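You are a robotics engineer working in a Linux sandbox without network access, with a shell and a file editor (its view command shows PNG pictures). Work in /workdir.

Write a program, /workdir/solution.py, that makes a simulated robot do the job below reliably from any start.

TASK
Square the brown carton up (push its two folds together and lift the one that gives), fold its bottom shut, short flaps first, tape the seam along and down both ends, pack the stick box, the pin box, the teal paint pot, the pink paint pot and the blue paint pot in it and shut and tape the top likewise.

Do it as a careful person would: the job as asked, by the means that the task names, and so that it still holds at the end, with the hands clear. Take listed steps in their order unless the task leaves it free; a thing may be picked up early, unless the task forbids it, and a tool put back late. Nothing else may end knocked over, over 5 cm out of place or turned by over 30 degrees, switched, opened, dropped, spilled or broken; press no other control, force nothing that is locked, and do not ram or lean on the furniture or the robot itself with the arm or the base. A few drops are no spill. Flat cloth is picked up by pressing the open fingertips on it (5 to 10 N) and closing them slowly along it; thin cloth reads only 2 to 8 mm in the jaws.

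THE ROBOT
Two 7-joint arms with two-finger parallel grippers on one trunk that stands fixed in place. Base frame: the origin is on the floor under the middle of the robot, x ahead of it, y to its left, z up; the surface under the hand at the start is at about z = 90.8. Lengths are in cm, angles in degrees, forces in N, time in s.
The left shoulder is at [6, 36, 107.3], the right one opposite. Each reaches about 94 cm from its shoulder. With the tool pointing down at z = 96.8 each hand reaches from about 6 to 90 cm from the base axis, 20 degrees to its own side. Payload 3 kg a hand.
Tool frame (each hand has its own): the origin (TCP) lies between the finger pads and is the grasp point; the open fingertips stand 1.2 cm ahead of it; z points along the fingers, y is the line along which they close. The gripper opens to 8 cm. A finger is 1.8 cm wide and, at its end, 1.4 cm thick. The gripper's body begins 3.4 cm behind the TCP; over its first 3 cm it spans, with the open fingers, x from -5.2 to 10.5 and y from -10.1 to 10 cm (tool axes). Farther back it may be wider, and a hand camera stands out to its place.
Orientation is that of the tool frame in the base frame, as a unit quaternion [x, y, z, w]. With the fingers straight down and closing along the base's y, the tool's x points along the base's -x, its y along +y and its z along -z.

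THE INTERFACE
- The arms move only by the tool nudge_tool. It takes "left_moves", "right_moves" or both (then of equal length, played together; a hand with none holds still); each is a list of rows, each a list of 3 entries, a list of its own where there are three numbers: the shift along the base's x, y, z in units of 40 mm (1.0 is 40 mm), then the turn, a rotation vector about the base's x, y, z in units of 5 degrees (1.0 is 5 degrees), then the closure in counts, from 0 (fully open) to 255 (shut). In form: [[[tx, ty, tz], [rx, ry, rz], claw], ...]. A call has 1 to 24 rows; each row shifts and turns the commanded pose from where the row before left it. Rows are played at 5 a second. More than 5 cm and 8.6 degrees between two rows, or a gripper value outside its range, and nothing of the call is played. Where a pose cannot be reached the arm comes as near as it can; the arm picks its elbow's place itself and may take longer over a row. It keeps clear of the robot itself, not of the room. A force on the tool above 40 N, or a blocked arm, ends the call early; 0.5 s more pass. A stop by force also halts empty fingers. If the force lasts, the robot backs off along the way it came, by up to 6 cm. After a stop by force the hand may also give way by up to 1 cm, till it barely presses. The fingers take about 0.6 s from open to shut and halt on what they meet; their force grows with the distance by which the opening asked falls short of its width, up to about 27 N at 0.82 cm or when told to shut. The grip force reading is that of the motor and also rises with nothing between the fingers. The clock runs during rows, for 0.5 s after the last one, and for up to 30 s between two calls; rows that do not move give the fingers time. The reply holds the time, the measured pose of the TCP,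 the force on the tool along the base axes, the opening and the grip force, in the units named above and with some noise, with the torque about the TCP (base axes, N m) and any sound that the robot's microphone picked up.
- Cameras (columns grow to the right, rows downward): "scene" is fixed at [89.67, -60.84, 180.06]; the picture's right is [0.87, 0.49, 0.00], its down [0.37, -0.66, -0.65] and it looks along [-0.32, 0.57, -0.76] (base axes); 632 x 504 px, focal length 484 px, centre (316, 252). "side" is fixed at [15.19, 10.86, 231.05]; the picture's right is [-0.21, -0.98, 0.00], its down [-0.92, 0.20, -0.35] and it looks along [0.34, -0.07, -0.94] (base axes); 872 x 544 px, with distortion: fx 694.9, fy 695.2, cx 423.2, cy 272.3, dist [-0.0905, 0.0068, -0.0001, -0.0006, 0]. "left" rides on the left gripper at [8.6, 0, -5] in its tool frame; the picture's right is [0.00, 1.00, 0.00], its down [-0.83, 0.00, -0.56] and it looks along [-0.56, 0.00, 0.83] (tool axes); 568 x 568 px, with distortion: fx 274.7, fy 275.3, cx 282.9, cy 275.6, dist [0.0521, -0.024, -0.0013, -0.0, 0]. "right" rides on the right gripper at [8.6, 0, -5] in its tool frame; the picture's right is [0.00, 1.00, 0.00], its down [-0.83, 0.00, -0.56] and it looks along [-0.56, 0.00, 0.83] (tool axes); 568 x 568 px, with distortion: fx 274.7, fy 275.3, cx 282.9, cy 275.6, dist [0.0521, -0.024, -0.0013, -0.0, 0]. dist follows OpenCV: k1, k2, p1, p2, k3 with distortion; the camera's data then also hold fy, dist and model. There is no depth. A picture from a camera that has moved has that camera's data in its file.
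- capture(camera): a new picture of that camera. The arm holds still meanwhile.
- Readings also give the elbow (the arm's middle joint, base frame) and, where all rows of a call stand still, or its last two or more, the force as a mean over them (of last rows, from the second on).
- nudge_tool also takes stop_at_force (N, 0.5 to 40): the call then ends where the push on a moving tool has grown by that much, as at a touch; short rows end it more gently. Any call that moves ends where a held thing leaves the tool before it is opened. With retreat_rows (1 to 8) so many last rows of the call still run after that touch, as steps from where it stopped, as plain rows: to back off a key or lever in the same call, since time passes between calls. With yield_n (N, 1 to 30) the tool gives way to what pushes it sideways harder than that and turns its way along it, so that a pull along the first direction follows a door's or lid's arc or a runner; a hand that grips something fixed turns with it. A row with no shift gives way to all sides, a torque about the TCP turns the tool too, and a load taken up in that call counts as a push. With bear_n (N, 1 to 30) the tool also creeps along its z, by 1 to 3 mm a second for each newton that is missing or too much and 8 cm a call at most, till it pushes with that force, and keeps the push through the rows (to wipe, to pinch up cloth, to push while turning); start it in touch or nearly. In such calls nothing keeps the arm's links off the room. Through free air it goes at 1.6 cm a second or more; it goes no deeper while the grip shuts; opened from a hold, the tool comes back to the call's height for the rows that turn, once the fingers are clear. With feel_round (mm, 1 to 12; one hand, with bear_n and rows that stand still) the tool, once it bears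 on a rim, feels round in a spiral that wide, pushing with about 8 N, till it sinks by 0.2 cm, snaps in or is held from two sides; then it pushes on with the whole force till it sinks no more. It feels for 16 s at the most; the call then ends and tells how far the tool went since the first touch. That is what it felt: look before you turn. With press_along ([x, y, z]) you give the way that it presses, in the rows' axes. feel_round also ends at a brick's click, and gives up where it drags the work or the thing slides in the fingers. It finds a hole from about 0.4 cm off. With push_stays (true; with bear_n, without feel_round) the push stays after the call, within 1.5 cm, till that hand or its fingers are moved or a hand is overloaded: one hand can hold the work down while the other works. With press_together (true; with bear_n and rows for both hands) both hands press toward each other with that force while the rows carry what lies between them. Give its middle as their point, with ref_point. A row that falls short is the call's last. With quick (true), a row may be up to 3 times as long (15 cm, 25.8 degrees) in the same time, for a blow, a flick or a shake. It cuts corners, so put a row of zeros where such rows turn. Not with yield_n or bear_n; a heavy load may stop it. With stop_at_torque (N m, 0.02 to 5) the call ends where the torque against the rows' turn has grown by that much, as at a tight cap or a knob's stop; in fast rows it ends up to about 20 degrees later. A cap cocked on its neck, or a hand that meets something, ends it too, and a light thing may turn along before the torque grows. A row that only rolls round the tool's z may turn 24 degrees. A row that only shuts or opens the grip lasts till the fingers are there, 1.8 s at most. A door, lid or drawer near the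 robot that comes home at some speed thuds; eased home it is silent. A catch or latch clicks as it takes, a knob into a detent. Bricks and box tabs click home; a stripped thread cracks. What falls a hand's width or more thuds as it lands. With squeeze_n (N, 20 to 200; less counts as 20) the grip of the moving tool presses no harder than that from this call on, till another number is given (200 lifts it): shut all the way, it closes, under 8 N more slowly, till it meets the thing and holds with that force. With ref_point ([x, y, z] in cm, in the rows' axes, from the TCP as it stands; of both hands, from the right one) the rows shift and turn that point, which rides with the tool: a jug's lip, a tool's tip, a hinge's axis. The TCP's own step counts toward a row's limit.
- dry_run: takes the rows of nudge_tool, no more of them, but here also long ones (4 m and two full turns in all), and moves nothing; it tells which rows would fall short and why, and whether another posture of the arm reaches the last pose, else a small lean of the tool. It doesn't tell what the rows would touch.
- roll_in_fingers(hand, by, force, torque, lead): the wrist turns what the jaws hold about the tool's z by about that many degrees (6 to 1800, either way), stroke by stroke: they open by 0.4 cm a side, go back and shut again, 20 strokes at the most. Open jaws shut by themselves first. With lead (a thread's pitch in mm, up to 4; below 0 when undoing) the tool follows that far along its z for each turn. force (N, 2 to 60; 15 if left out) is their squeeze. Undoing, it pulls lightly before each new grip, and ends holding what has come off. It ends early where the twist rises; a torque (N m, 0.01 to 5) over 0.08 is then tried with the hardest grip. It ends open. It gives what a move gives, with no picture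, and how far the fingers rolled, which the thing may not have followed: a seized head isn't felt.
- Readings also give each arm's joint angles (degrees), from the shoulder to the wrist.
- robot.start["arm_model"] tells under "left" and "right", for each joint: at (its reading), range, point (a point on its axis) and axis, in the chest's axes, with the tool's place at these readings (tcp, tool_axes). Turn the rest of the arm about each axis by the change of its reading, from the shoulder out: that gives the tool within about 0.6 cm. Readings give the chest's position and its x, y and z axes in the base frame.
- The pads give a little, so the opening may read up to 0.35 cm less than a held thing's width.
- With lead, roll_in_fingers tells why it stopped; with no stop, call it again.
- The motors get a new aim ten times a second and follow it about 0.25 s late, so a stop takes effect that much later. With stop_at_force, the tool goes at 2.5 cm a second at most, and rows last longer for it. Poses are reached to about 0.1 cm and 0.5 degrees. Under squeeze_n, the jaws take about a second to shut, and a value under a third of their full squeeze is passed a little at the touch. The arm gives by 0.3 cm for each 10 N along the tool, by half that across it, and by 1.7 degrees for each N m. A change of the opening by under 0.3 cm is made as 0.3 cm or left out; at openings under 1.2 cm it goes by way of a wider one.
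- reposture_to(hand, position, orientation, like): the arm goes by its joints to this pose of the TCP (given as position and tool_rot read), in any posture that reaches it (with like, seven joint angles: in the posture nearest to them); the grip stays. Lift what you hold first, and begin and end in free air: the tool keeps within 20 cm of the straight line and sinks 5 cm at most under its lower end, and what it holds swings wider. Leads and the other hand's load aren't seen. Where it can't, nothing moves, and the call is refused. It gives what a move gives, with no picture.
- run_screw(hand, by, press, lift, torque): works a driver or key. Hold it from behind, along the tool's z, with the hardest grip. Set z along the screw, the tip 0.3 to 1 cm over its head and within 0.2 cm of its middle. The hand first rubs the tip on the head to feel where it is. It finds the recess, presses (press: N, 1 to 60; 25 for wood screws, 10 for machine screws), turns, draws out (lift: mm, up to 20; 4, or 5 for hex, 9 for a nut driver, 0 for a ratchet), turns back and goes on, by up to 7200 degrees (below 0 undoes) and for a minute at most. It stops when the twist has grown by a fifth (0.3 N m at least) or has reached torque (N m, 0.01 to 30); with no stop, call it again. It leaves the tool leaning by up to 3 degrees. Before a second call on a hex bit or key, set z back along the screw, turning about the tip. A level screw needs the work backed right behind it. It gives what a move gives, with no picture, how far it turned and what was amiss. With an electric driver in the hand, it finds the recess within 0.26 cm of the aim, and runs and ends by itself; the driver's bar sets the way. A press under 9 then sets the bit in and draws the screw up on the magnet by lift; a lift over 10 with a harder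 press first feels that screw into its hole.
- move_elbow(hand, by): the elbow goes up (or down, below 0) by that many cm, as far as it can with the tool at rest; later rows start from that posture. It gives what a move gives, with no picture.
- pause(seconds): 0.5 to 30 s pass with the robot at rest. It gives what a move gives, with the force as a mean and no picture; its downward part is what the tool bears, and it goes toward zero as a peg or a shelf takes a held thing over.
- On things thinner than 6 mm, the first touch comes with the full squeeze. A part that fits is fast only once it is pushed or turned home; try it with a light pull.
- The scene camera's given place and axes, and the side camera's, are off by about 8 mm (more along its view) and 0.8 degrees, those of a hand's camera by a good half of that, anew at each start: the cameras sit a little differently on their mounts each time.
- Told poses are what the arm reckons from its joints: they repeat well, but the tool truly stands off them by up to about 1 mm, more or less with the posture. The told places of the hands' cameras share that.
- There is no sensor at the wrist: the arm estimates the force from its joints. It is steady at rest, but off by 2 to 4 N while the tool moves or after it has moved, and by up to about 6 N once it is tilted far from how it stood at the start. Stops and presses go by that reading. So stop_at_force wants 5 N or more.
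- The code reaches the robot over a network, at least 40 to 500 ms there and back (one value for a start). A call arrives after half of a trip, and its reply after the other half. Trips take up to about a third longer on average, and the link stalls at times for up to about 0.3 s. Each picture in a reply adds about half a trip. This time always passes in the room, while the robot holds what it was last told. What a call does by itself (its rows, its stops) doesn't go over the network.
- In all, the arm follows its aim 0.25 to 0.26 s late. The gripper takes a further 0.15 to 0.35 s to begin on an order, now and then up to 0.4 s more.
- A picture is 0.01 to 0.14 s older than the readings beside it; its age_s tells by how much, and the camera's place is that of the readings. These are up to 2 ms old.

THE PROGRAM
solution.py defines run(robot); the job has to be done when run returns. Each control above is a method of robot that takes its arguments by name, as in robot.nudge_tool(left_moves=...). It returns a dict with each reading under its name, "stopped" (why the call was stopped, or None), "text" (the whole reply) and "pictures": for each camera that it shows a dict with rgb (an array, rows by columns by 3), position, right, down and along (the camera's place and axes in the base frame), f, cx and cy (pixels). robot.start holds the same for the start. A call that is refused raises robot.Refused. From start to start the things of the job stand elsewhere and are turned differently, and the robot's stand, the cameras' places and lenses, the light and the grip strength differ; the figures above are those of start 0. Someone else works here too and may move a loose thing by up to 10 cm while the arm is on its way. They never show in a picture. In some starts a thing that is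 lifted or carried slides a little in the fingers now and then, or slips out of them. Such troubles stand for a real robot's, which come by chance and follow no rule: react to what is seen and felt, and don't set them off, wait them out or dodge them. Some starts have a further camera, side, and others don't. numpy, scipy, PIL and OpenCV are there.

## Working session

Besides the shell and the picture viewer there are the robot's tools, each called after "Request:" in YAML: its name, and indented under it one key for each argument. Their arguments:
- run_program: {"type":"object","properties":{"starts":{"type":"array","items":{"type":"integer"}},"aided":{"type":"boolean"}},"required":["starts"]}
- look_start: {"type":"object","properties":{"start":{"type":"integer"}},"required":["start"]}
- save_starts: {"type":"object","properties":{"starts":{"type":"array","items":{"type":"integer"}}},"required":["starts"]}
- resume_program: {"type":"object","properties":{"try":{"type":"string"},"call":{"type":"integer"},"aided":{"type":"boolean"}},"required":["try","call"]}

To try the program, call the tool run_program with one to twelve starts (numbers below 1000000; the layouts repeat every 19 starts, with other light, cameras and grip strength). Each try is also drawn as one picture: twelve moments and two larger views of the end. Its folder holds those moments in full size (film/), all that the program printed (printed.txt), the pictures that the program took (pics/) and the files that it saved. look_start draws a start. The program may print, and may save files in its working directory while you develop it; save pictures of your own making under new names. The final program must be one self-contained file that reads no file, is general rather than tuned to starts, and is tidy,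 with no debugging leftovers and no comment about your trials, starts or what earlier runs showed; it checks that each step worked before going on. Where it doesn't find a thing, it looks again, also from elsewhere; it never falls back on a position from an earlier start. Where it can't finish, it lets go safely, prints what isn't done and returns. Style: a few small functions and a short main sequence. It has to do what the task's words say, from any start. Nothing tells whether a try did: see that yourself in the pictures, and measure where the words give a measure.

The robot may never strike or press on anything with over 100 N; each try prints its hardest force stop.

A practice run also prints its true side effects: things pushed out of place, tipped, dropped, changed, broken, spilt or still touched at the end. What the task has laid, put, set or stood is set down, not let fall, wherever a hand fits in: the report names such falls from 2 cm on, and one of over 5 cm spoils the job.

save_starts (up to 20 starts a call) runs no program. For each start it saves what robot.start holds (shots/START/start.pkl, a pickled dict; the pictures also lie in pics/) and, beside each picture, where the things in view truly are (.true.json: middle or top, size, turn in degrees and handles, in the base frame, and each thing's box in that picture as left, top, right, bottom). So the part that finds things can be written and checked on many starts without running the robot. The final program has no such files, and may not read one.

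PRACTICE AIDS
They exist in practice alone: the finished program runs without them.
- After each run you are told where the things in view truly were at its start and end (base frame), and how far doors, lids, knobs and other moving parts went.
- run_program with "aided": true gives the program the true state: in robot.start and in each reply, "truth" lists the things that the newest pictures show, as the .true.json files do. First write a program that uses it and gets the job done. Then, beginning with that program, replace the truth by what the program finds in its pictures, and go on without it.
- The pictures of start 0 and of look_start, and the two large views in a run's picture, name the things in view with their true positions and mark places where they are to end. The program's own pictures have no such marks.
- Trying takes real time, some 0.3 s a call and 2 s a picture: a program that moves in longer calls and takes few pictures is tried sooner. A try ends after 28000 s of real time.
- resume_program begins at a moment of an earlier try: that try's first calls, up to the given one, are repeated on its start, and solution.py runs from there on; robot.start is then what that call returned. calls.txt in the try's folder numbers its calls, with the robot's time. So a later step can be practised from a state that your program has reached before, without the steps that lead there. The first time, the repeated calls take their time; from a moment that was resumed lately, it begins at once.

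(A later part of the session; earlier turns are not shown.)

Request:
run_program:
  starts: [133,134,135,136,137,138,139,140,141,142]

```text
start 133: the program ran to its end; ended at 2063 s after 936 calls; force stops 0; side effects: none; picture: runs/083_start133/film.png
truly, at the start (base frame, cm): brown carton middle [66.3, 1.0, 92.0], turned -75.0 degrees; stick box middle [94.7, 32.3, 93.3], turned 92.0 degrees; brown carton inside top [62.0, -0.2, 100.7], turned -75.0 degrees; pin box middle [59.0, 40.4, 93.7], turned -40.0 degrees; teal paint pot middle [84.8, 22.1, 93.9], turned 164.0 degrees; pink paint pot middle [66.9, 24.6, 93.9], turned 101.0 degrees; blue paint pot middle [60.4, -39.6, 93.9], turned -161.0 degrees; brown carton back bottom flap middle [61.8, -17.8, 93.0], turned to 0.0 degrees (shut 90.0, open 0.0); brown carton front bottom flap middle [57.3, -1.5, 92.0], turned to 0.0 degrees (shut 90.0, open 0.0); brown carton left bottom flap middle [56.7, 2.0, 92.7], turned to 0.0 degrees (shut 90.0, open 0.0); brown carton right bottom flap middle [63.1, -21.1, 92.3], turned to -0.0 degrees (shut 90.0, open 0.0); brown carton back wall middle [70.8, -15.3, 93.0], turned to 178.0 degrees (shut 90.0, open 0.0); brown carton left wall middle [65.4, 4.4, 92.7], turned to 2.0 degrees (shut 90.0, open 0.0); brown carton right wall middle [71.8, -18.7, 92.3], turned to 2.0 degrees (shut 90.0, open 0.0); brown carton back top flap middle [79.9, -12.8, 93.0], turned to 0.0 degrees (shut 90.0, open 0.0); brown carton front top flap middle [75.4, 3.5, 92.0], turned to 0.0 degrees (shut 90.0, open 0.0)
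truly, at the end (base frame, cm): brown carton middle [53.9, -1.4, 97.1], turned 91.0 degrees; stick box middle [94.7, 32.3, 93.3], turned 92.0 degrees; brown carton inside top [62.6, -1.2, 92.7], turned 91.0 degrees; pin box middle [59.0, 40.4, 93.7], turned -40.0 degrees; teal paint pot middle [84.8, 22.1, 93.9], turned 164.0 degrees; pink paint pot middle [67.0, 23.8, 93.9], turned 100.0 degrees; blue paint pot middle [65.9, -10.4, 94.6], turned -152.0 degrees; brown carton right top flap middle [62.5, 9.7, 105.8], turned to 21.3 degrees (shut 90.0, open 0.0); brown carton left top flap middle [62.9, -13.2, 106.1], turned to -1.2 degrees (shut 90.0, open 0.0); brown carton front top flap middle [53.4, -1.4, 106.5], turned to -7.4 degrees (shut 90.0, open 0.0); brown carton back top flap middle [71.8, -0.5, 106.5], turned to -7.3 degrees (shut 90.0, open 0.0); brown carton right wall middle [62.4, 11.2, 97.1], turned to 88.3 degrees (shut 90.0, open 0.0); brown carton left wall middle [62.9, -13.1, 97.1], turned to 88.3 degrees (shut 90.0, open 0.0); brown carton back wall middle [71.3, -0.5, 97.1], turned to 91.7 degrees (shut 90.0, open 0.0); brown carton right bottom flap middle [62.6, 6.9, 92.4], turned to 89.7 degrees (shut 90.0, open 0.0)
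truly, parts that move: brown carton back bottom flap turns from 90 (shut) to 0 (open) degrees: 0 at the start, -0.3 to 90.3 on the way, 90 at the end; brown carton front bottom flap turns from 90 (shut) to 0 (open) degrees: 0 at the start, -0.1 to 90.3 on the way, 90 at the end; brown carton left bottom flap turns from 90 (shut) to 0 (open) degrees: 0 at the start, -0.5 to 130.4 on the way, 89.7 at the end; brown carton right bottom flap turns from 90 (shut) to 0 (open) degrees: -0 at the start, -0.4 to 127.8 on the way, 89.7 at the end; brown carton back wall turns from 90 (shut) to 0 (open) degrees: 178 at the start, 86.6 to 178 on the way, 91.7 at the end; brown carton left wall turns from 90 (shut) to 0 (open) degrees: 2 at the start, 2 to 93.4 on the way, 88.3 at the end; brown carton right wall turns from 90 (shut) to 0 (open) degrees: 2 at the start, 2 to 93.4 on the way, 88.3 at the end; brown carton back top flap turns from 90 (shut) to 0 (open) degrees: 0 at the start, -7.3 to 1.7 on the way, -7.3 at the end
Looking again: the hand caught on the carton.
Looking again: the blue paint pot has been moved.
Looking again: the hand caught on the carton.
Looking again: the hand caught on the carton.
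Looking again: the hand caught on the carton.
Looking again: the hand caught on the carton.
Looking again: the hand caught on the carton.
Looking again: the hand caught on the carton.
Looking again: the hand caught on the carton.
Looking again: the hand caught on the carton.
Looking again: the hand caught on the carton.
Looking again: the hand caught on the carton.
Looking again: the hand caught on the carton.
Looking again: the hand caught on the carton.
Looking again: the hand caught on the carton.
Looking again: the hand caught on the carton.
Looking again: the hand caught on the carton.
Looking again: stopped in row 6 (left hand): the held thing left the tool; the commanded pose is now the measured one.
Looking again: the hand caught on the carton.
Looking again: the hand caught on the carton.
Looking again: stopped in row 6 (left hand): the held thing left the tool; the commanded pose is now the measured one.
Looking again: the hand caught on the carton.
Looking again: the hand caught on the carton.
Stopped: too many attempts. Not done: packing the things, folding the top shut, taping the top.

start 134: the program ran to its end; ended at 1767 s after 804 calls; force stops 0; side effects: none; picture: runs/083_start134/film.png
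truly, at the start (base frame, cm): brown carton middle [70.2, 19.4, 91.3], turned -89.0 degrees; stick box middle [89.4, 48.9, 92.6], turned 148.0 degrees; brown carton inside top [65.7, 19.3, 100.0], turned -89.0 degrees; pin box middle [64.2, 38.7, 93.0], turned 107.0 degrees; teal paint pot middle [65.8, 53.0, 93.2], turned 111.0 degrees; pink paint pot middle [74.9, 55.3, 93.2], turned -168.0 degrees; blue paint pot middle [55.3, -23.6, 93.2], turned -67.0 degrees; brown carton back bottom flap middle [61.0, 2.3, 92.3], turned to 0.0 degrees (shut 90.0, open 0.0); brown carton right bottom flap middle [61.4, -1.2, 91.6], turned to -0.0 degrees (shut 90.0, open 0.0); brown carton back wall middle [70.4, 2.4, 92.3], turned to 178.0 degrees (shut 90.0, open 0.0); brown carton right wall middle [70.4, -1.1, 91.6], turned to 2.0 degrees (shut 90.0, open 0.0); brown carton right top flap middle [79.4, -1.0, 91.6], turned to -0.0 degrees (shut 90.0, open 0.0); brown carton back top flap middle [79.8, 2.5, 92.3], turned to 0.0 degrees (shut 90.0, open 0.0); brown carton front bottom flap middle [60.8, 19.3, 91.3], turned to 0.0 degrees (shut 90.0, open 0.0); brown carton left bottom flap middle [61.1, 22.8, 92.0], turned to 0.0 degrees (shut 90.0, open 0.0); blue tape gun middle [77.1, -22.6, 94.1], turned 11.0 degrees
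truly, at the end (base frame, cm): brown carton middle [65.8, -4.4, 96.4], turned 176.0 degrees; stick box middle [66.4, 4.5, 92.9], turned -95.0 degrees; brown carton inside top [66.4, 4.2, 91.9], turned 176.0 degrees; pin box middle [57.1, 1.9, 93.7], turned 86.0 degrees; teal paint pot middle [75.0, 1.1, 93.9], turned -162.0 degrees; pink paint pot middle [59.1, 8.6, 93.9], turned 97.0 degrees; blue paint pot middle [74.1, 7.4, 93.9], turned -164.0 degrees; brown carton back top flap middle [66.3, 8.6, 101.5], turned to 90.3 degrees (shut 90.0, open 0.0); brown carton front top flap middle [66.1, -0.1, 101.5], turned to 90.2 degrees (shut 90.0, open 0.0); brown carton right top flap middle [58.3, 4.9, 101.1], turned to 90.0 degrees (shut 90.0, open 0.0); brown carton back wall middle [66.6, 12.9, 96.4], turned to 91.7 degrees (shut 90.0, open 0.0); brown carton left top flap middle [74.0, 3.6, 101.1], turned to 90.0 degrees (shut 90.0, open 0.0); brown carton right wall middle [54.0, 5.2, 96.4], turned to 88.3 degrees (shut 90.0, open 0.0); brown carton back bottom flap middle [66.3, 8.6, 91.3], turned to 90.0 degrees (shut 90.0, open 0.0); brown carton front bottom flap middle [66.1, -0.1, 91.3], turned to 90.0 degrees (shut 90.0, open 0.0); blue tape gun middle [77.0, -22.7, 94.1], turned 7.0 degrees
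truly, parts that move: brown carton back bottom flap turns from 90 (shut) to 0 (open) degrees: 0 at the start, -0.1 to 90.3 on the way, 90 at the end; brown carton right bottom flap turns from 90 (shut) to 0 (open) degrees: -0 at the start, -0 to 128.5 on the way, 89.7 at the end; brown carton back wall turns from 90 (shut) to 0 (open) degrees: 178 at the start, 86 to 178 on the way, 91.7 at the end; brown carton right wall turns from 90 (shut) to 0 (open) degrees: 2 at the start, 2 to 94 on the way, 88.3 at the end; brown carton right top flap turns from 90 (shut) to 0 (open) degrees: -0 at the start, -4 to 123.5 on the way, 90 at the end; brown carton back top flap turns from 90 (shut) to 0 (open) degrees: 0 at the start, -13.6 to 90.3 on the way, 90.3 at the end; brown carton front bottom flap turns from 90 (shut) to 0 (open) degrees: 0 at the start, 0 to 90.3 on the way, 90 at the end; brown carton left bottom flap turns from 90 (shut) to 0 (open) degrees: 0 at the start, -0.5 to 129 on the way, 89.7 at the end
Looking again: the hand caught on the carton.
Looking again: the hand caught on the carton.
Looking again: the hand caught on the carton.
Looking again: the hand caught on the carton.
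Looking again: the hand caught on the carton.
Looking again: the hand caught on the carton.
Looking again: the hand caught on the carton.
Looking again: the hand caught on the carton.
Looking again: the hand caught on the carton.
Looking again: the hand caught on the carton.
The carton is packed and taped.

start 135: the program ran to its end; ended at 2422 s after 1018 calls; force stops 0; side effects: none; picture: runs/083_start135/film.png
truly, at the start (base frame, cm): brown carton middle [66.1, -6.8, 91.8], turned -100.0 degrees; stick box middle [70.0, 14.6, 93.1], turned -17.0 degrees; brown carton inside top [61.7, -6.1, 100.5], turned -100.0 degrees; pin box middle [71.9, 29.9, 93.5], turned 176.0 degrees; teal paint pot middle [86.1, 15.7, 93.7], turned -52.0 degrees; pink paint pot middle [60.6, 25.1, 93.7], turned -104.0 degrees; blue paint pot middle [54.1, -40.3, 93.7], turned 85.0 degrees; brown carton back bottom flap middle [54.0, -22.0, 92.8], turned to 0.0 degrees (shut 90.0, open 0.0); brown carton right bottom flap middle [53.8, -25.5, 92.1], turned to -0.0 degrees (shut 90.0, open 0.0); brown carton back wall middle [63.3, -23.6, 92.8], turned to 178.0 degrees (shut 90.0, open 0.0); brown carton left bottom flap middle [57.8, -1.9, 92.5], turned to 0.0 degrees (shut 90.0, open 0.0); brown carton right wall middle [62.7, -27.1, 92.1], turned to 2.0 degrees (shut 90.0, open 0.0); brown carton front bottom flap middle [56.9, -5.3, 91.8], turned to 0.0 degrees (shut 90.0, open 0.0); brown carton back top flap middle [72.5, -25.2, 92.8], turned to 0.0 degrees (shut 90.0, open 0.0); brown carton left wall middle [66.7, -3.4, 92.5], turned to 2.0 degrees (shut 90.0, open 0.0); brown carton right top flap middle [71.5, -28.6, 92.1], turned to -0.0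 degrees (shut 90.0, open 0.0)
truly, at the end (base frame, cm): brown carton middle [52.9, 2.2, 96.9], turned 83.0 degrees; stick box middle [85.9, 26.1, 93.1], turned -5.0 degrees; brown carton inside top [61.5, 1.1, 92.5], turned 83.0 degrees; pin box middle [71.9, 29.9, 93.5], turned 176.0 degrees; teal paint pot middle [82.0, 15.9, 93.7], turned -53.0 degrees; pink paint pot middle [58.3, 27.4, 93.7], turned -111.0 degrees; blue paint pot middle [63.3, -8.4, 94.4], turned 20.0 degrees; brown carton right top flap middle [62.9, 12.0, 105.6], turned to 20.0 degrees (shut 90.0, open 0.0); brown carton left top flap middle [60.0, -10.8, 105.9], turned to -1.4 degrees (shut 90.0, open 0.0); brown carton front top flap middle [52.3, 2.3, 106.3], turned to -7.5 degrees (shut 90.0, open 0.0); brown carton back top flap middle [70.7, 0.4, 106.3], turned to -7.1 degrees (shut 90.0, open 0.0); brown carton right wall middle [63.1, 13.4, 96.9], turned to 88.2 degrees (shut 90.0, open 0.0); brown carton left wall middle [60.0, -10.7, 96.9], turned to 88.2 degrees (shut 90.0, open 0.0); brown carton back wall middle [70.2, 0.5, 96.9], turned to 91.8 degrees (shut 90.0, open 0.0); brown carton right bottom flap middle [62.6, 9.1, 92.2], turned to 89.7 degrees (shut 90.0, open 0.0)
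truly, parts that move: brown carton back bottom flap turns from 90 (shut) to 0 (open) degrees: 0 at the start, -0.4 to 90.3 on the way, 90 at the end; brown carton right bottom flap turns from 90 (shut) to 0 (open) degrees: -0 at the start, -0.4 to 126.4 on the way, 89.7 at the end; brown carton back wall turns from 90 (shut) to 0 (open) degrees: 178 at the start, 86 to 178 on the way, 91.8 at the end; brown carton left bottom flap turns from 90 (shut) to 0 (open) degrees: 0 at the start, 0 to 131.4 on the way, 89.7 at the end; brown carton right wall turns from 90 (shut) to 0 (open) degrees: 2 at the start, 2 to 94 on the way, 88.2 at the end; brown carton front bottom flap turns from 90 (shut) to 0 (open) degrees: 0 at the start, 0 to 90.3 on the way, 90 at the end; brown carton back top flap turns from 90 (shut) to 0 (open) degrees: 0 at the start, -7.1 to 1.5 on the way, -7.1 at the end; brown carton left wall turns from 90 (shut) to 0 (open) degrees: 2 at the start, 2 to 94 on the way, 88.2 at the end
Looking again: the hand caught on the carton.
Looking again: the hand caught on the carton.
Looking again: the hand caught on the carton.
Looking again: the hand caught on the carton.
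Looking again: the hand caught on the carton.
Looking again: the hand caught on the carton.
Looking again: the hand caught on the carton.
Looking again: stopped in row 6 (right hand): the held thing left the tool; the commanded pose is now the measured one.
Looking again: the hand caught on the carton.
Looking again: the hand caught on the carton.
Looking again: stopped in row 6 (right hand): the held thing left the tool; the commanded pose is now the measured one.
Looking again: the blue paint pot has been moved.
Looking again: the hand caught on the carton.
Looking again: the hand caught on the carton.
Looking again: the hand caught on the carton.
Looking again: the hand caught on the carton.
Looking again: the hand caught on the carton.
Looking again: the hand caught on the carton.
Looking again: stopped in row 13 (left hand): the held thing left the tool; the commanded pose is now the measured one.
Looking again: the hand caught on the carton.
Looking again: the hand caught on the carton.
Looking again: the hand caught on the carton.
Looking again: the hand caught on the carton.
Stopped: too many attempts. Not done: packing the things, folding the top shut, taping the top.

start 136: the program ran to its end; ended at 2323 s after 1020 calls; force stops 0; side effects: none; picture: runs/083_start136/film.png
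truly, at the start (base frame, cm): stick box middle [89.1, 21.3, 92.5], turned -83.0 degrees; brown carton inside top [73.9, -8.0, 99.9], turned -118.0 degrees; pin box middle [75.9, 10.6, 92.9], turned 10.0 degrees; teal paint pot middle [71.3, 29.8, 93.1], turned 136.0 degrees; pink paint pot middle [65.7, 18.3, 93.1], turned 85.0 degrees; blue paint pot middle [56.6, -43.3, 93.1], turned -15.0 degrees; brown carton back bottom flap middle [61.6, -20.6, 92.3], turned to 0.0 degrees (shut 90.0, open 0.0); brown carton right bottom flap middle [60.3, -23.9, 91.6], turned to -0.0 degrees (shut 90.0, open 0.0); brown carton back wall middle [69.8, -25.0, 92.3], turned to 178.0 degrees (shut 90.0, open 0.0); brown carton back top flap middle [78.1, -29.5, 92.3], turned to 0.0 degrees (shut 90.0, open 0.0); brown carton front bottom flap middle [69.6, -5.6, 91.3], turned to 0.0 degrees (shut 90.0, open 0.0); brown carton left bottom flap middle [71.6, -2.7, 92.0], turned to 0.0 degrees (shut 90.0, open 0.0); brown carton left wall middle [79.5, -7.0, 92.0], turned to 2.0 degrees (shut 90.0, open 0.0); brown carton front top flap middle [86.1, -14.5, 91.3], turned to 0.0 degrees (shut 90.0, open 0.0); brown carton left top flap middle [87.4, -11.2, 92.0], turned to 0.0 degrees (shut 90.0, open 0.0); blue tape gun middle [78.2, -49.2, 94.0], turned 5.0 degrees
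truly, at the end (base frame, cm): brown carton middle [52.3, -3.2, 96.3], turned 98.0 degrees; stick box middle [89.1, 21.3, 92.5], turned -83.0 degrees; brown carton inside top [60.9, -2.1, 91.9], turned 98.0 degrees; pin box middle [78.2, 20.2, 92.9], turned 15.0 degrees; teal paint pot middle [59.4, -11.9, 93.8], turned -67.0 degrees; pink paint pot middle [63.4, 7.2, 93.8], turned 159.0 degrees; blue paint pot middle [65.7, -10.8, 93.8], turned -3.0 degrees; brown carton right top flap middle [59.5, 8.7, 105.1], turned to 19.9 degrees (shut 90.0, open 0.0); brown carton left top flap middle [62.6, -14.1, 105.3], turned to -0.7 degrees (shut 90.0, open 0.0); brown carton front top flap middle [52.1, -3.3, 105.7], turned to -3.8 degrees (shut 90.0, open 0.0); brown carton back top flap middle [70.5, -0.5, 105.6], turned to -12.7 degrees (shut 90.0, open 0.0); brown carton right wall middle [59.3, 10.1, 96.3], turned to 88.9 degrees (shut 90.0, open 0.0); brown carton left wall middle [62.5, -14.0, 96.3], turned to 88.9 degrees (shut 90.0, open 0.0); brown carton back wall middle [69.5, -0.7, 96.3], turned to 91.1 degrees (shut 90.0, open 0.0); brown carton right bottom flap middle [60.0, 5.9, 91.6], turned to 89.7 degrees (shut 90.0, open 0.0)
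truly, parts that move: brown carton back bottom flap turns from 90 (shut) to 0 (open) degrees: 0 at the start, -0.1 to 90.3 on the way, 90 at the end; brown carton right bottom flap turns from 90 (shut) to 0 (open) degrees: -0 at the start, -0 to 127.7 on the way, 89.7 at the end; brown carton back wall turns from 90 (shut) to 0 (open) degrees: 178 at the start, 85.9 to 178 on the way, 91.1 at the end; brown carton back top flap turns from 90 (shut) to 0 (open) degrees: 0 at the start, -13.9 to 2.3 on the way, -12.7 at the end; brown carton front bottom flap turns from 90 (shut) to 0 (open) degrees: 0 at the start, -0.1 to 90.3 on the way, 90 at the end; brown carton left bottom flap turns from 90 (shut) to 0 (open) degrees: 0 at the start, -0.2 to 129.9 on the way, 89.7 at the end; brown carton left wall turns from 90 (shut) to 0 (open) degrees: 2 at the start, 2 to 94.1 on the way, 88.9 at the end; brown carton front top flap turns from 90 (shut) to 0 (open) degrees: 0 at the start, -3.8 to 2.8 on the way, -3.8 at the end
Looking again: the carton has been moved.
Looking again: the hand caught on the carton.
Looking again: the hand caught on the carton.
Looking again: the pink paint pot has been moved.
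Looking again: the hand caught on the carton.
Looking again: the hand caught on the carton.
Looking again: the hand caught on the carton.
Looking again: the hand caught on the carton.
Looking again: the hand caught on the carton.
Looking again: the hand caught on the carton.
Looking again: the hand caught on the carton.
Looking again: the hand caught on the carton.
Looking again: the hand caught on the carton.
Looking again: the hand caught on the carton.
Looking again: the hand caught on the carton.
Looking again: the hand caught on the carton.
Looking again: the hand caught on the carton.
Looking again: the hand caught on the carton.
Looking again: the hand caught on the carton.
Looking again: the hand caught on the carton.
Looking again: the hand caught on the carton.
Looking again: the hand caught on the carton.
Stopped: too many attempts. Not done: packing the things, folding the top shut, taping the top.

start 137: the program ran to its end; ended at 2166 s after 940 calls; force stops 0; side effects: none; picture: runs/083_start137/film.png
truly, at the start (base frame, cm): brown carton middle [69.4, 0.8, 91.0], turned -89.0 degrees; stick box middle [83.6, 26.4, 92.3], turned 100.0 degrees; brown carton inside top [65.0, 0.7, 99.7], turned -89.0 degrees; pin box middle [68.4, 33.8, 92.7], turned 149.0 degrees; teal paint pot middle [94.8, 26.6, 92.9], turned -59.0 degrees; pink paint pot middle [66.1, 24.2, 92.9], turned -36.0 degrees; blue paint pot middle [55.9, -32.9, 92.9], turned 18.0 degrees; brown carton back wall middle [69.8, -16.2, 92.0], turned to 178.0 degrees (shut 90.0, open 0.0); brown carton right wall middle [69.9, -19.7, 91.3], turned to 2.0 degrees (shut 90.0, open 0.0); brown carton back bottom flap middle [60.4, -16.4, 92.0], turned to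 0.0 degrees (shut 90.0, open 0.0); brown carton right bottom flap middle [60.9, -19.9, 91.3], turned to -0.0 degrees (shut 90.0, open 0.0); brown carton back top flap middle [79.2, -16.0, 92.0], turned to 0.0 degrees (shut 90.0, open 0.0); brown carton right top flap middle [78.9, -19.5, 91.3], turned to -0.0 degrees (shut 90.0, open 0.0); brown carton front bottom flap middle [60.1, 0.6, 91.0], turned to 0.0 degrees (shut 90.0, open 0.0); blue tape gun middle [76.8, -41.1, 93.8], turned 11.0 degrees; brown carton left wall middle [69.4, 4.3, 91.7], turned to 2.0 degrees (shut 90.0, open 0.0)
truly, at the end (base frame, cm): brown carton middle [51.2, -1.9, 96.1], turned 91.0 degrees; stick box middle [62.4, 20.1, 92.3], turned 95.0 degrees; brown carton inside top [59.9, -1.8, 91.6], turned 91.0 degrees; pin box middle [63.9, 1.9, 93.3], turned -178.0 degrees; teal paint pot middle [57.0, 7.0, 93.6], turned -80.0 degrees; pink paint pot middle [57.5, -10.8, 93.6], turned -32.0 degrees; blue paint pot middle [63.1, -10.3, 93.6], turned -170.0 degrees; brown carton right top flap middle [59.8, 10.3, 105.1], turned to 5.1 degrees (shut 90.0, open 0.0); brown carton left top flap middle [60.0, -13.7, 105.1], turned to -0.2 degrees (shut 90.0, open 0.0); brown carton front top flap middle [50.7, -1.9, 105.5], turned to -6.5 degrees (shut 90.0, open 0.0); brown carton back top flap middle [69.5, -1.2, 105.4], turned to -12.6 degrees (shut 90.0, open 0.0); brown carton right wall middle [59.8, 10.6, 96.1], turned to 88.3 degrees (shut 90.0, open 0.0); brown carton left wall middle [60.0, -13.7, 96.1], turned to 88.3 degrees (shut 90.0, open 0.0); brown carton back wall middle [68.6, -1.2, 96.1], turned to 91.7 degrees (shut 90.0, open 0.0); brown carton right bottom flap middle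 [59.9, 6.3, 91.4], turned to 89.7 degrees (shut 90.0, open 0.0)
truly, parts that move: brown carton back wall turns from 90 (shut) to 0 (open) degrees: 178 at the start, 85.5 to 178 on the way, 91.7 at the end; brown carton right wall turns from 90 (shut) to 0 (open) degrees: 2 at the start, 2 to 94.5 on the way, 88.3 at the end; brown carton back bottom flap turns from 90 (shut) to 0 (open) degrees: 0 at the start, -0.1 to 90.3 on the way, 90 at the end; brown carton right bottom flap turns from 90 (shut) to 0 (open) degrees: -0 at the start, -0.5 to 130.1 on the way, 89.7 at the end; brown carton back top flap turns from 90 (shut) to 0 (open) degrees: 0 at the start, -13.6 to 2.6 on the way, -12.6 at the end; brown carton right top flap turns from 90 (shut) to 0 (open) degrees: -0 at the start, -4.4 to 41.2 on the way, 5.1 at the end; brown carton front bottom flap turns from 90 (shut) to 0 (open) degrees: 0 at the start, 0 to 90.3 on the way, 90 at the end; brown carton left wall turns from 90 (shut) to 0 (open) degrees: 2 at the start, 2 to 94.5 on the way, 88.3 at the end
Looking again: the pink paint pot has been moved.
Looking again: the hand caught on the carton.
Looking again: the hand caught on the carton.
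Looking again: the hand caught on the carton.
Looking again: the hand caught on the carton.
Looking again: the hand caught on the carton.
Looking again: the hand caught on the carton.
Looking again: the hand caught on the carton.
Looking again: stopped in row 4 (left hand): the held thing left the tool; the commanded pose is now the measured one.
Looking again: the hand caught on the carton.
Looking again: stopped in row 6 (left hand): the held thing left the tool; the commanded pose is now the measured one.
Looking again: stopped in row 14 (left hand): the held thing left the tool; the commanded pose is now the measured one.
Looking again: the hand caught on the carton.
Looking again: the hand caught on the carton.
Looking again: stopped in row 6 (left hand): the held thing left the tool; the commanded pose is now the measured one.
Looking again: the hand caught on the carton.
Looking again: the hand caught on the carton.
Looking again: the hand caught on the carton.
Looking again: the hand caught on the carton.
Stopped: too many attempts. Not done: packing the things, folding the top shut, taping the top.

start 138: the program ran to its end; ended at 2111 s after 969 calls; force stops 0; side effects: none; picture: runs/083_start138/film.png
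truly, at the start (base frame, cm): stick box middle [87.7, 31.2, 91.5], turned -179.0 degrees; brown carton inside top [65.3, 10.3, 99.0], turned -110.0 degrees; pin box middle [70.2, 33.6, 91.9], turned 116.0 degrees; teal paint pot middle [61.3, 36.1, 92.1], turned 62.0 degrees; pink paint pot middle [65.6, 47.5, 92.1], turned -61.0 degrees; blue paint pot middle [56.2, -35.8, 92.1], turned 170.0 degrees; brown carton right bottom flap middle [54.0, -7.4, 90.6], turned to -0.0 degrees (shut 90.0, open 0.0); brown carton back bottom flap middle [54.8, -3.9, 91.3], turned to 0.0 degrees (shut 90.0, open 0.0); brown carton back wall middle [63.6, -7.2, 91.3], turned to 178.0 degrees (shut 90.0, open 0.0); brown carton right wall middle [62.4, -10.5, 90.6], turned to 2.0 degrees (shut 90.0, open 0.0); brown carton right top flap middle [70.9, -13.5, 90.6], turned to -0.0 degrees (shut 90.0, open 0.0); brown carton back top flap middle [72.5, -10.4, 91.3], turned to 0.0 degrees (shut 90.0, open 0.0); brown carton left bottom flap middle [62.2, 15.2, 91.0], turned to 0.0 degrees (shut 90.0, open 0.0); brown carton front bottom flap middle [60.7, 12.0, 90.3], turned to 0.0 degrees (shut 90.0, open 0.0); brown carton left wall middle [70.7, 12.1, 91.0], turned to 2.0 degrees (shut 90.0, open 0.0); blue tape gun middle [77.2, -32.8, 93.0], turned 15.0 degrees
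truly, at the end (base frame, cm): brown carton middle [54.2, -3.0, 95.4], turned 91.0 degrees; stick box middle [81.9, 35.0, 91.5], turned 179.0 degrees; brown carton inside top [62.9, -2.9, 90.9], turned 91.0 degrees; pin box middle [66.7, 0.5, 92.6], turned 173.0 degrees; teal paint pot middle [60.0, -11.6, 92.9], turned 63.0 degrees; pink paint pot middle [59.8, 6.2, 92.9], turned -65.0 degrees; blue paint pot middle [66.2, -9.0, 92.9], turned -10.0 degrees; brown carton right top flap middle [62.8, 9.2, 104.4], turned to 3.4 degrees (shut 90.0, open 0.0); brown carton left top flap middle [63.0, -15.0, 104.4], turned to -1.1 degrees (shut 90.0, open 0.0); brown carton front top flap middle [53.6, -3.0, 104.7], turned to -7.4 degrees (shut 90.0, open 0.0); brown carton back top flap middle [72.1, -2.4, 104.7], turned to -7.3 degrees (shut 90.0, open 0.0); brown carton right wall middle [62.8, 9.5, 95.4], turned to 88.4 degrees (shut 90.0, open 0.0); brown carton left wall middle [63.0, -14.9, 95.4], turned to 88.4 degrees (shut 90.0, open 0.0); brown carton back wall middle [71.5, -2.4, 95.4], turned to 91.6 degrees (shut 90.0, open 0.0); brown carton right bottom flap middle [62.9, 5.2, 90.7], turned to 89.7 degrees (shut 90.0, open 0.0); brown carton left bottom flap middle [62.8, -10.6, 90.7], turned to 89.7 degrees (shut 90.0, open 0.0)
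truly, parts that move: brown carton right bottom flap turns from 90 (shut) to 0 (open) degrees: -0 at the start, -0.5 to 129.3 on the way, 89.7 at the end; brown carton back bottom flap turns from 90 (shut) to 0 (open) degrees: 0 at the start, -0.2 to 90.3 on the way, 90 at the end; brown carton back wall turns from 90 (shut) to 0 (open) degrees: 178 at the start, 86.7 to 178 on the way, 91.6 at the end; brown carton right wall turns from 90 (shut) to 0 (open) degrees: 2 at the start, 2 to 93.3 on the way, 88.4 at the end; brown carton right top flap turns from 90 (shut) to 0 (open) degrees: -0 at the start, -4.5 to 41.5 on the way, 3.4 at the end; brown carton back top flap turns from 90 (shut) to 0 (open) degrees: 0 at the start, -7.3 to 3.1 on the way, -7.3 at the end; brown carton left bottom flap turns from 90 (shut) to 0 (open) degrees: 0 at the start, -1.1 to 129.1 on the way, 89.7 at the end; brown carton front bottom flap turns from 90 (shut) to 0 (open) degrees: 0 at the start, -0.4 to 90.3 on the way, 90 at the end
Looking again: the hand caught on the carton.
Looking again: the hand caught on the carton.
Looking again: the hand caught on the carton.
Looking again: the hand caught on the carton.
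Looking again: the hand caught on the carton.
Looking again: the hand caught on the carton.
Looking again: the hand caught on the carton.
Looking again: the hand caught on the carton.
Looking again: the hand caught on the carton.
Looking again: the hand caught on the carton.
Looking again: the hand caught on the carton.
Looking again: the hand caught on the carton.
Looking again: the hand caught on the carton.
Looking again: the hand caught on the carton.
Looking again: the hand caught on the carton.
Looking again: the hand caught on the carton.
Looking again: the hand caught on the carton.
Looking again: the hand caught on the carton.
Stopped: too many attempts. Not done: packing the things, folding the top shut, taping the top.

start 139: the program ran to its end; ended at 1191 s after 475 calls; force stops 1, the hardest at 40 N; side effects: none; picture: runs/083_start139/film.png
truly, at the start (base frame, cm): brown carton middle [71.6, -4.3, 92.3], turned -90.0 degrees; stick box middle [86.7, 21.0, 93.5], turned 1.0 degrees; brown carton inside top [67.1, -4.3, 100.9], turned -90.0 degrees; pin box middle [69.2, 33.3, 93.9], turned -5.0 degrees; teal paint pot middle [91.1, 13.0, 94.1], turned -58.0 degrees; pink paint pot middle [90.3, 0.0, 94.1], turned -87.0 degrees; blue paint pot middle [54.9, -49.4, 94.1], turned 129.0 degrees; brown carton right bottom flap middle [62.6, -24.8, 92.6], turned to -0.0 degrees (shut 90.0, open 0.0); brown carton back bottom flap middle [62.2, -21.3, 93.2], turned to 0.0 degrees (shut 90.0, open 0.0); brown carton right wall middle [71.6, -24.8, 92.6], turned to 2.0 degrees (shut 90.0, open 0.0); brown carton back wall middle [71.6, -21.3, 93.2], turned to 178.0 degrees (shut 90.0, open 0.0); brown carton right top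 flap middle [80.5, -24.8, 92.6], turned to -0.0 degrees (shut 90.0, open 0.0); brown carton back top flap middle [80.9, -21.3, 93.2], turned to 0.0 degrees (shut 90.0, open 0.0); blue tape gun middle [76.9, -47.7, 95.0], turned 8.0 degrees; brown carton front bottom flap middle [62.2, -4.3, 92.3], turned to 0.0 degrees (shut 90.0, open 0.0); brown carton left bottom flap middle [62.6, -0.8, 93.0], turned to 0.0 degrees (shut 90.0, open 0.0)
truly, at the end (base frame, cm): brown carton middle [51.6, -0.5, 97.3], turned 86.0 degrees; stick box middle [74.1, 23.9, 93.5], turned 1.0 degrees; brown carton inside top [60.3, -1.1, 92.9], turned 86.0 degrees; pin box middle [69.4, 34.6, 93.9], turned -8.0 degrees; teal paint pot middle [90.0, 22.1, 94.1], turned -53.0 degrees; pink paint pot middle [60.0, 15.9, 94.1], turned -84.0 degrees; blue paint pot middle [63.3, -10.2, 94.8], turned -50.0 degrees; brown carton right wall middle [61.2, 11.4, 97.3], turned to 87.7 degrees (shut 90.0, open 0.0); brown carton right top flap middle [61.1, 10.5, 106.2], turned to 12.1 degrees (shut 90.0, open 0.0); brown carton right bottom flap middle [61.0, 7.1, 92.6], turned to 89.8 degrees (shut 90.0, open 0.0); brown carton left top flap middle [59.4, -12.9, 106.3], turned to 0.1 degrees (shut 90.0, open 0.0); brown carton back wall middle [69.0, -1.1, 97.3], turned to 92.3 degrees (shut 90.0, open 0.0); brown carton back top flap middle [69.9, -1.2, 106.6], turned to -12.4 degrees (shut 90.0, open 0.0); brown carton back bottom flap middle [64.7, -0.8, 92.3], turned to 90.1 degrees (shut 90.0, open 0.0); brown carton front bottom flap middle [55.9, -0.8, 92.3], turned to 90.1 degrees (shut 90.0, open 0.0); brown carton front top flap middle [51.3, -0.4, 106.7], turned to -4.0 degrees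 (shut 90.0, open 0.0)
truly, parts that move: brown carton right bottom flap turns from 90 (shut) to 0 (open) degrees: -0 at the start, -0.5 to 128.3 on the way, 89.8 at the end; brown carton back bottom flap turns from 90 (shut) to 0 (open) degrees: 0 at the start, -0.4 to 90.3 on the way, 90.1 at the end; brown carton right wall turns from 90 (shut) to 0 (open) degrees: 2 at the start, 2 to 94.9 on the way, 87.7 at the end; brown carton back wall turns from 90 (shut) to 0 (open) degrees: 178 at the start, 85.1 to 178 on the way, 92.3 at the end; brown carton right top flap turns from 90 (shut) to 0 (open) degrees: -0 at the start, -0 to 40 on the way, 12.1 at the end; brown carton back top flap turns from 90 (shut) to 0 (open) degrees: 0 at the start, -14.7 to 2.1 on the way, -12.4 at the end; brown carton front bottom flap turns from 90 (shut) to 0 (open) degrees: 0 at the start, -0.1 to 90.3 on the way, 90.1 at the end; brown carton left bottom flap turns from 90 (shut) to 0 (open) degrees: 0 at the start, -0.1 to 128.7 on the way, 89.8 at the end
Stopped: the arm was stopped: stopped in row 3 (left hand): the force on the tool passed its limit at 40 N (the readings are from after the stop); the commanded pose is now the measured one. Not done: packing the things, folding the top shut, taping the top.

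start 140: the program ran to its end; ended at 2428 s after 1046 calls; force stops 0; side effects: none; picture: runs/083_start140/film.png
truly, at the start (base frame, cm): brown carton middle [68.6, 9.0, 90.7], turned -87.0 degrees; stick box middle [93.0, 38.4, 91.9], turned -19.0 degrees; brown carton inside top [64.2, 8.8, 99.4], turned -87.0 degrees; pin box middle [69.4, 39.2, 92.3], turned -92.0 degrees; teal paint pot middle [71.1, 25.9, 92.5], turned -82.0 degrees; pink paint pot middle [63.4, 24.7, 92.5], turned 90.0 degrees; blue paint pot middle [55.9, -31.0, 92.5], turned -29.0 degrees; brown carton back bottom flap middle [60.0, -8.4, 91.7], turned to 0.0 degrees (shut 90.0, open 0.0); brown carton right bottom flap middle [60.6, -11.9, 91.0], turned to -0.0 degrees (shut 90.0, open 0.0); brown carton left bottom flap middle [59.5, 12.1, 91.4], turned to 0.0 degrees (shut 90.0, open 0.0); brown carton back wall middle [69.4, -8.0, 91.7], turned to 178.0 degrees (shut 90.0, open 0.0); brown carton front bottom flap middle [59.3, 8.5, 90.7], turned to 0.0 degrees (shut 90.0, open 0.0); brown carton left wall middle [68.5, 12.5, 91.4], turned to 2.0 degrees (shut 90.0, open 0.0); brown carton back top flap middle [78.8, -7.6, 91.7], turned to 0.0 degrees (shut 90.0, open 0.0); blue tape gun middle [76.9, -32.8, 93.4], turned 13.0 degrees
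truly, at the end (base frame, cm): brown carton middle [54.1, -2.2, 95.8], turned 90.0 degrees; stick box middle [82.4, 39.7, 91.9], turned -20.0 degrees; brown carton inside top [62.8, -2.2, 91.3], turned 90.0 degrees; pin box middle [59.3, 6.9, 93.1], turned 180.0 degrees; teal paint pot middle [59.8, -10.8, 93.3], turned -81.0 degrees; pink paint pot middle [66.3, 4.8, 93.3], turned -85.0 degrees; blue paint pot middle [66.5, -6.3, 93.2], turned 159.0 degrees; brown carton right top flap middle [62.8, 10.0, 104.8], turned to 3.4 degrees (shut 90.0, open 0.0); brown carton left top flap middle [62.8, -14.2, 104.8], turned to -1.1 degrees (shut 90.0, open 0.0); brown carton front top flap middle [53.5, -2.2, 105.1], turned to -7.4 degrees (shut 90.0, open 0.0); brown carton back top flap middle [72.0, -1.7, 105.1], turned to -7.1 degrees (shut 90.0, open 0.0); brown carton right wall middle [62.8, 10.2, 95.8], turned to 88.0 degrees (shut 90.0, open 0.0); brown carton left wall middle [62.8, -14.1, 95.8], turned to 88.0 degrees (shut 90.0, open 0.0); brown carton back wall middle [71.5, -1.7, 95.8], turned to 92.0 degrees (shut 90.0, open 0.0); brown carton right bottom flap middle [62.9, 5.9, 91.1], turned to 89.7 degrees (shut 90.0, open 0.0)
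truly, parts that move: brown carton back bottom flap turns from 90 (shut) to 0 (open) degrees: 0 at the start, -0.3 to 90.3 on the way, 90 at the end; brown carton right bottom flap turns from 90 (shut) to 0 (open) degrees: -0 at the start, -0.3 to 129.4 on the way, 89.7 at the end; brown carton left bottom flap turns from 90 (shut) to 0 (open) degrees: 0 at the start, -0.7 to 127.6 on the way, 89.7 at the end; brown carton back wall turns from 90 (shut) to 0 (open) degrees: 178 at the start, 85.3 to 178 on the way, 92 at the end; brown carton front bottom flap turns from 90 (shut) to 0 (open) degrees: 0 at the start, -0.3 to 90.3 on the way, 90 at the end; brown carton left wall turns from 90 (shut) to 0 (open) degrees: 2 at the start, 2 to 94.7 on the way, 88 at the end; brown carton back top flap turns from 90 (shut) to 0 (open) degrees: 0 at the start, -7.1 to 1.9 on the way, -7.1 at the end; brown carton left top flap turns from 90 (shut) to 0 (open) degrees: 0 at the start, -1.2 to 0 on the way, -1.1 at the end
Looking again: the hand caught on the carton.
Looking again: the hand caught on the carton.
Looking again: the hand caught on the carton.
Looking again: the hand caught on the carton.
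Looking again: the hand caught on the carton.
Looking again: the hand caught on the carton.
Looking again: the hand caught on the carton.
Looking again: the hand caught on the carton.
Looking again: the hand caught on the carton.
Looking again: the hand caught on the carton.
Looking again: the hand caught on the carton.
Looking again: the hand caught on the carton.
Looking again: the hand caught on the carton.
Looking again: the hand caught on the carton.
Looking again: the hand caught on the carton.
Looking again: the hand caught on the carton.
Looking again: the hand caught on the carton.
Looking again: the hand caught on the carton.
Looking again: the hand caught on the carton.
Stopped: too many attempts. Not done: packing the things, folding the top shut, taping the top.

start 141: the program ran to its end; ended at 5 s after 3 calls; force stops 0; side effects: none; picture: runs/083_start141/film.png
truly, at the start (base frame, cm): brown carton middle [44.3, 58.8, 92.1], turned -41.0 degrees; stick box middle [33.2, 92.6, 93.3], turned -8.0 degrees; brown carton inside top [41.3, 55.4, 100.8], turned -41.0 degrees; pin box middle [30.4, 75.8, 93.7], turned 63.0 degrees; teal paint pot middle [20.4, 63.7, 93.9], turned -117.0 degrees; pink paint pot middle [13.9, 79.1, 93.9], turned 153.0 degrees; blue paint pot middle [65.0, 20.6, 93.9], turned -79.0 degrees; brown carton front bottom flap middle [38.1, 51.7, 92.1], turned to 0.0 degrees (shut 90.0, open 0.0); brown carton left bottom flap middle [35.7, 54.3, 92.8], turned to 0.0 degrees (shut 90.0, open 0.0); brown carton back bottom flap middle [50.9, 40.5, 93.1], turned to 0.0 degrees (shut 90.0, open 0.0); brown carton right bottom flap middle [53.8, 38.5, 92.4], turned to -0.0 degrees (shut 90.0, open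 0.0); brown carton left wall middle [41.6, 61.1, 92.8], turned to 2.0 degrees (shut 90.0, open 0.0); brown carton back wall middle [57.1, 47.6, 93.1], turned to 178.0 degrees (shut 90.0, open 0.0); brown carton right wall middle [59.7, 45.3, 92.4], turned to 2.0 degrees (shut 90.0, open 0.0); brown carton left top flap middle [47.5, 67.9, 92.8], turned to 0.0 degrees (shut 90.0, open 0.0); brown carton front top flap middle [50.4, 65.8, 92.1], turned to 0.0 degrees (shut 90.0, open 0.0)
truly, at the end (base frame, cm): brown carton middle [44.3, 58.8, 92.1], turned -41.0 degrees; stick box middle [33.2, 92.6, 93.3], turned -8.0 degrees; brown carton inside top [41.3, 55.4, 100.8], turned -41.0 degrees; pin box middle [30.4, 75.8, 93.7], turned 63.0 degrees; teal paint pot middle [20.4, 63.7, 93.9], turned -117.0 degrees; pink paint pot middle [13.9, 79.1, 93.9], turned 153.0 degrees; blue paint pot middle [65.0, 20.6, 93.9], turned -79.0 degrees; brown carton front bottom flap middle [38.1, 51.7, 92.1], turned to 0.0 degrees (shut 90.0, open 0.0); brown carton left bottom flap middle [35.7, 54.3, 92.8], turned to 0.0 degrees (shut 90.0, open 0.0); brown carton back bottom flap middle [50.9, 40.5, 93.1], turned to 0.0 degrees (shut 90.0, open 0.0); brown carton right bottom flap middle [53.8, 38.5, 92.4], turned to -0.0 degrees (shut 90.0, open 0.0); brown carton left wall middle [41.6, 61.1, 92.8], turned to 2.0 degrees (shut 90.0, open 0.0); brown carton back wall middle [57.1, 47.6, 93.1], turned to 178.0 degrees (shut 90.0, open 0.0); brown carton right wall middle [59.7, 45.3, 92.4], turned to 2.0 degrees (shut 90.0, open 0.0); brown carton left top flap middle [47.5, 67.9, 92.8], turned to 0.0 degrees (shut 90.0, open 0.0); brown carton front top flap middle [50.4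, 65.8, 92.1], turned to 0.0 degrees (shut 90.0, open 0.0)
truly, parts that move: brown carton front bottom flap turns from 90 (shut) to 0 (open) degrees: 0 at the start, 0 to 0 on the way, 0 at the end; brown carton left bottom flap turns from 90 (shut) to 0 (open) degrees: 0 at the start, 0 to 0 on the way, 0 at the end; brown carton back bottom flap turns from 90 (shut) to 0 (open) degrees: 0 at the start, 0 to 0 on the way, 0 at the end; brown carton right bottom flap turns from 90 (shut) to 0 (open) degrees: -0 at the start, -0 to -0 on the way, -0 at the end; brown carton left wall turns from 90 (shut) to 0 (open) degrees: 2 at the start, 2 to 2 on the way, 2 at the end; brown carton back wall turns from 90 (shut) to 0 (open) degrees: 178 at the start, 178 to 178 on the way, 178 at the end; brown carton right wall turns from 90 (shut) to 0 (open) degrees: 2 at the start, 2 to 2 on the way, 2 at the end; brown carton left top flap turns from 90 (shut) to 0 (open) degrees: 0 at the start, 0 to 0 on the way, 0 at the end
Stopped: the carton lies too far to one side for both hands. Not done: finding the things, squaring the carton up, folding the bottom shut, taping the bottom, turning the carton upright, packing the things, folding the top shut, taping the top.

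start 142: the program ran to its end; ended at 1601 s after 892 calls; force stops 0; side effects: none; picture: runs/083_start142/film.png
truly, at the start (base frame, cm): brown carton middle [68.6, 16.9, 91.5], turned -72.0 degrees; stick box middle [93.8, 49.9, 92.8], turned -157.0 degrees; brown carton inside top [64.4, 15.5, 100.2], turned -72.0 degrees; pin box middle [78.2, 38.4, 93.2], turned 43.0 degrees; teal paint pot middle [69.1, 37.0, 93.4], turned 84.0 degrees; pink paint pot middle [63.0, 60.1, 93.4], turned -152.0 degrees; blue paint pot middle [61.3, -14.3, 93.4], turned 128.0 degrees; brown carton back bottom flap middle [64.8, -2.2, 92.5], turned to 0.0 degrees (shut 90.0, open 0.0); brown carton right bottom flap middle [66.2, -5.4, 91.8], turned to -0.0 degrees (shut 90.0, open 0.0); brown carton back wall middle [73.7, 0.7, 92.5], turned to 178.0 degrees (shut 90.0, open 0.0); brown carton right wall middle [74.8, -2.7, 91.8], turned to 2.0 degrees (shut 90.0, open 0.0); brown carton front bottom flap middle [59.7, 14.0, 91.5], turned to 0.0 degrees (shut 90.0, open 0.0); brown carton left bottom flap middle [59.0, 17.5, 92.2], turned to 0.0 degrees (shut 90.0, open 0.0); brown carton left wall middle [67.6, 20.2, 92.2], turned to 2.0 degrees (shut 90.0, open 0.0); brown carton back top flap middle [82.7, 3.5, 92.5], turned to 0.0 degrees (shut 90.0, open 0.0); brown carton right top flap middle [83.4, 0.0, 91.8], turned to -0.0 degrees (shut 90.0, open 0.0)
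truly, at the end (base frame, cm): brown carton middle [66.1, -4.4, 96.6], turned 176.0 degrees; stick box middle [66.8, 4.2, 93.1], turned 85.0 degrees; brown carton inside top [66.8, 4.3, 92.1], turned 176.0 degrees; pin box middle [58.1, 8.5, 93.9], turned -96.0 degrees; teal paint pot middle [75.9, 0.1, 94.1], turned 169.0 degrees; pink paint pot middle [57.6, 1.9, 94.1], turned -77.0 degrees; blue paint pot middle [76.3, 6.3, 94.1], turned 22.0 degrees; brown carton front top flap middle [66.4, -0.9, 104.3], turned to 53.2 degrees (shut 90.0, open 0.0); brown carton back top flap middle [66.7, 9.5, 104.3], turned to 53.1 degrees (shut 90.0, open 0.0); brown carton right top flap middle [58.7, 5.0, 101.4], turned to 88.7 degrees (shut 90.0, open 0.0); brown carton left top flap middle [74.4, 3.5, 101.4], turned to 88.7 degrees (shut 90.0, open 0.0); brown carton back wall middle [67.0, 13.0, 96.6], turned to 91.7 degrees (shut 90.0, open 0.0); brown carton right wall middle [54.4, 5.2, 96.6], turned to 88.3 degrees (shut 90.0, open 0.0); brown carton front bottom flap middle [66.5, -0.1, 91.5], turned to 90.0 degrees (shut 90.0, open 0.0); brown carton back bottom flap middle [66.6, 8.6, 91.5], turned to 90.0 degrees (shut 90.0, open 0.0); brown carton left wall middle [78.7, 3.3, 96.6], turned to 88.3 degrees (shut 90.0, open 0.0)
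truly, parts that move: brown carton back bottom flap turns from 90 (shut) to 0 (open) degrees: 0 at the start, -0.1 to 90.3 on the way, 90 at the end; brown carton right bottom flap turns from 90 (shut) to 0 (open) degrees: -0 at the start, -0.3 to 129.2 on the way, 89.7 at the end; brown carton back wall turns from 90 (shut) to 0 (open) degrees: 178 at the start, 85.6 to 178 on the way, 91.7 at the end; brown carton right wall turns from 90 (shut) to 0 (open) degrees: 2 at the start, 2 to 94.4 on the way, 88.3 at the end; brown carton front bottom flap turns from 90 (shut) to 0 (open) degrees: 0 at the start, -0.3 to 90.3 on the way, 90 at the end; brown carton left bottom flap turns from 90 (shut) to 0 (open) degrees: 0 at the start, 0 to 126.6 on the way, 89.7 at the end; brown carton left wall turns from 90 (shut) to 0 (open) degrees: 2 at the start, 2 to 94.4 on the way, 88.3 at the end; brown carton back top flap turns from 90 (shut) to 0 (open) degrees: 0 at the start, -7.3 to 90.3 on the way, 53.1 at the end
Looking again: the hand caught on the carton.
Looking again: stopped in row 13 (left hand): the held thing left the tool; the commanded pose is now the measured one.
Looking again: the hand caught on the carton.
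Looking again: stopped in row 20 (right hand): the held thing left the tool; the commanded pose is now the measured one.
Looking again: the tape gun isn't where it was.
Looking again: the tape gun isn't where it was.
Looking again: the tape gun isn't where it was.
Looking again: the tape gun isn't where it was.
Looking again: the tape gun isn't where it was.
Looking again: the tape gun isn't where it was.
Looking again: the tape gun isn't where it was.
Looking again: the tape gun isn't where it was.
Looking again: the tape gun isn't where it was.
Looking again: the tape gun isn't where it was.
Looking again: the tape gun isn't where it was.
Looking again: the tape gun isn't where it was.
Looking again: the tape gun isn't where it was.
Looking again: the tape gun isn't where it was.
Looking again: the tape gun isn't where it was.
Looking again: the tape gun isn't where it was.
Looking again: the tape gun isn't where it was.
Looking again: the tape gun isn't where it was.
Looking again: the tape gun isn't where it was.
Looking again: the tape gun isn't where it was.
Looking again: the tape gun isn't where it was.
Looking again: the tape gun isn't where it was.
Looking again: the tape gun isn't where it was.
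Stopped: too many attempts. Not done: taping the top.
```

```bash
cd /workdir
d=runs/083_start133; grep -n capture $d/calls.txt | sed -n '28,42p' | tr '\n' ' '; ls $d/pics/*.png | sed -n '28,46p' | xargs -n1 basename | tr '\n' ' '; echo; d=runs/083_start142; ls $d/pics/*.png | tail -8 | xargs -n1 basename | tr '\n' ' '
```

```text
161:161 415.1 s capture 162:162 415.6 s capture 175:175 452.2 s capture 176:176 452.7 s capture 189:189 484.3 s capture 190:190 484.8 s capture 193:193 492.6 s capture 214:214 554.5 s capture 215:215 555.0 s capture 217:217 557.6 s capture 218:218 558.1 s capture 223:223 564.6 s capture 224:224 565.0 s capture 227:227 573.0 s capture 236:236 590.8 s capture 143_right.png 147_right.png 155_left.png 157_left.png 159_left.png 198_left.png 199_right.png 214_left.png 215_right.png 229_left.png 230_right.png 233_right.png 257_left.png 258_right.png 260_left.png 261_right.png 266_left.png 267_right.png 270_right.png 
931_right.png 934_left.png 935_right.png 938_right.png 944_right.png 946_right.png 949_left.png 950_right.png 
```

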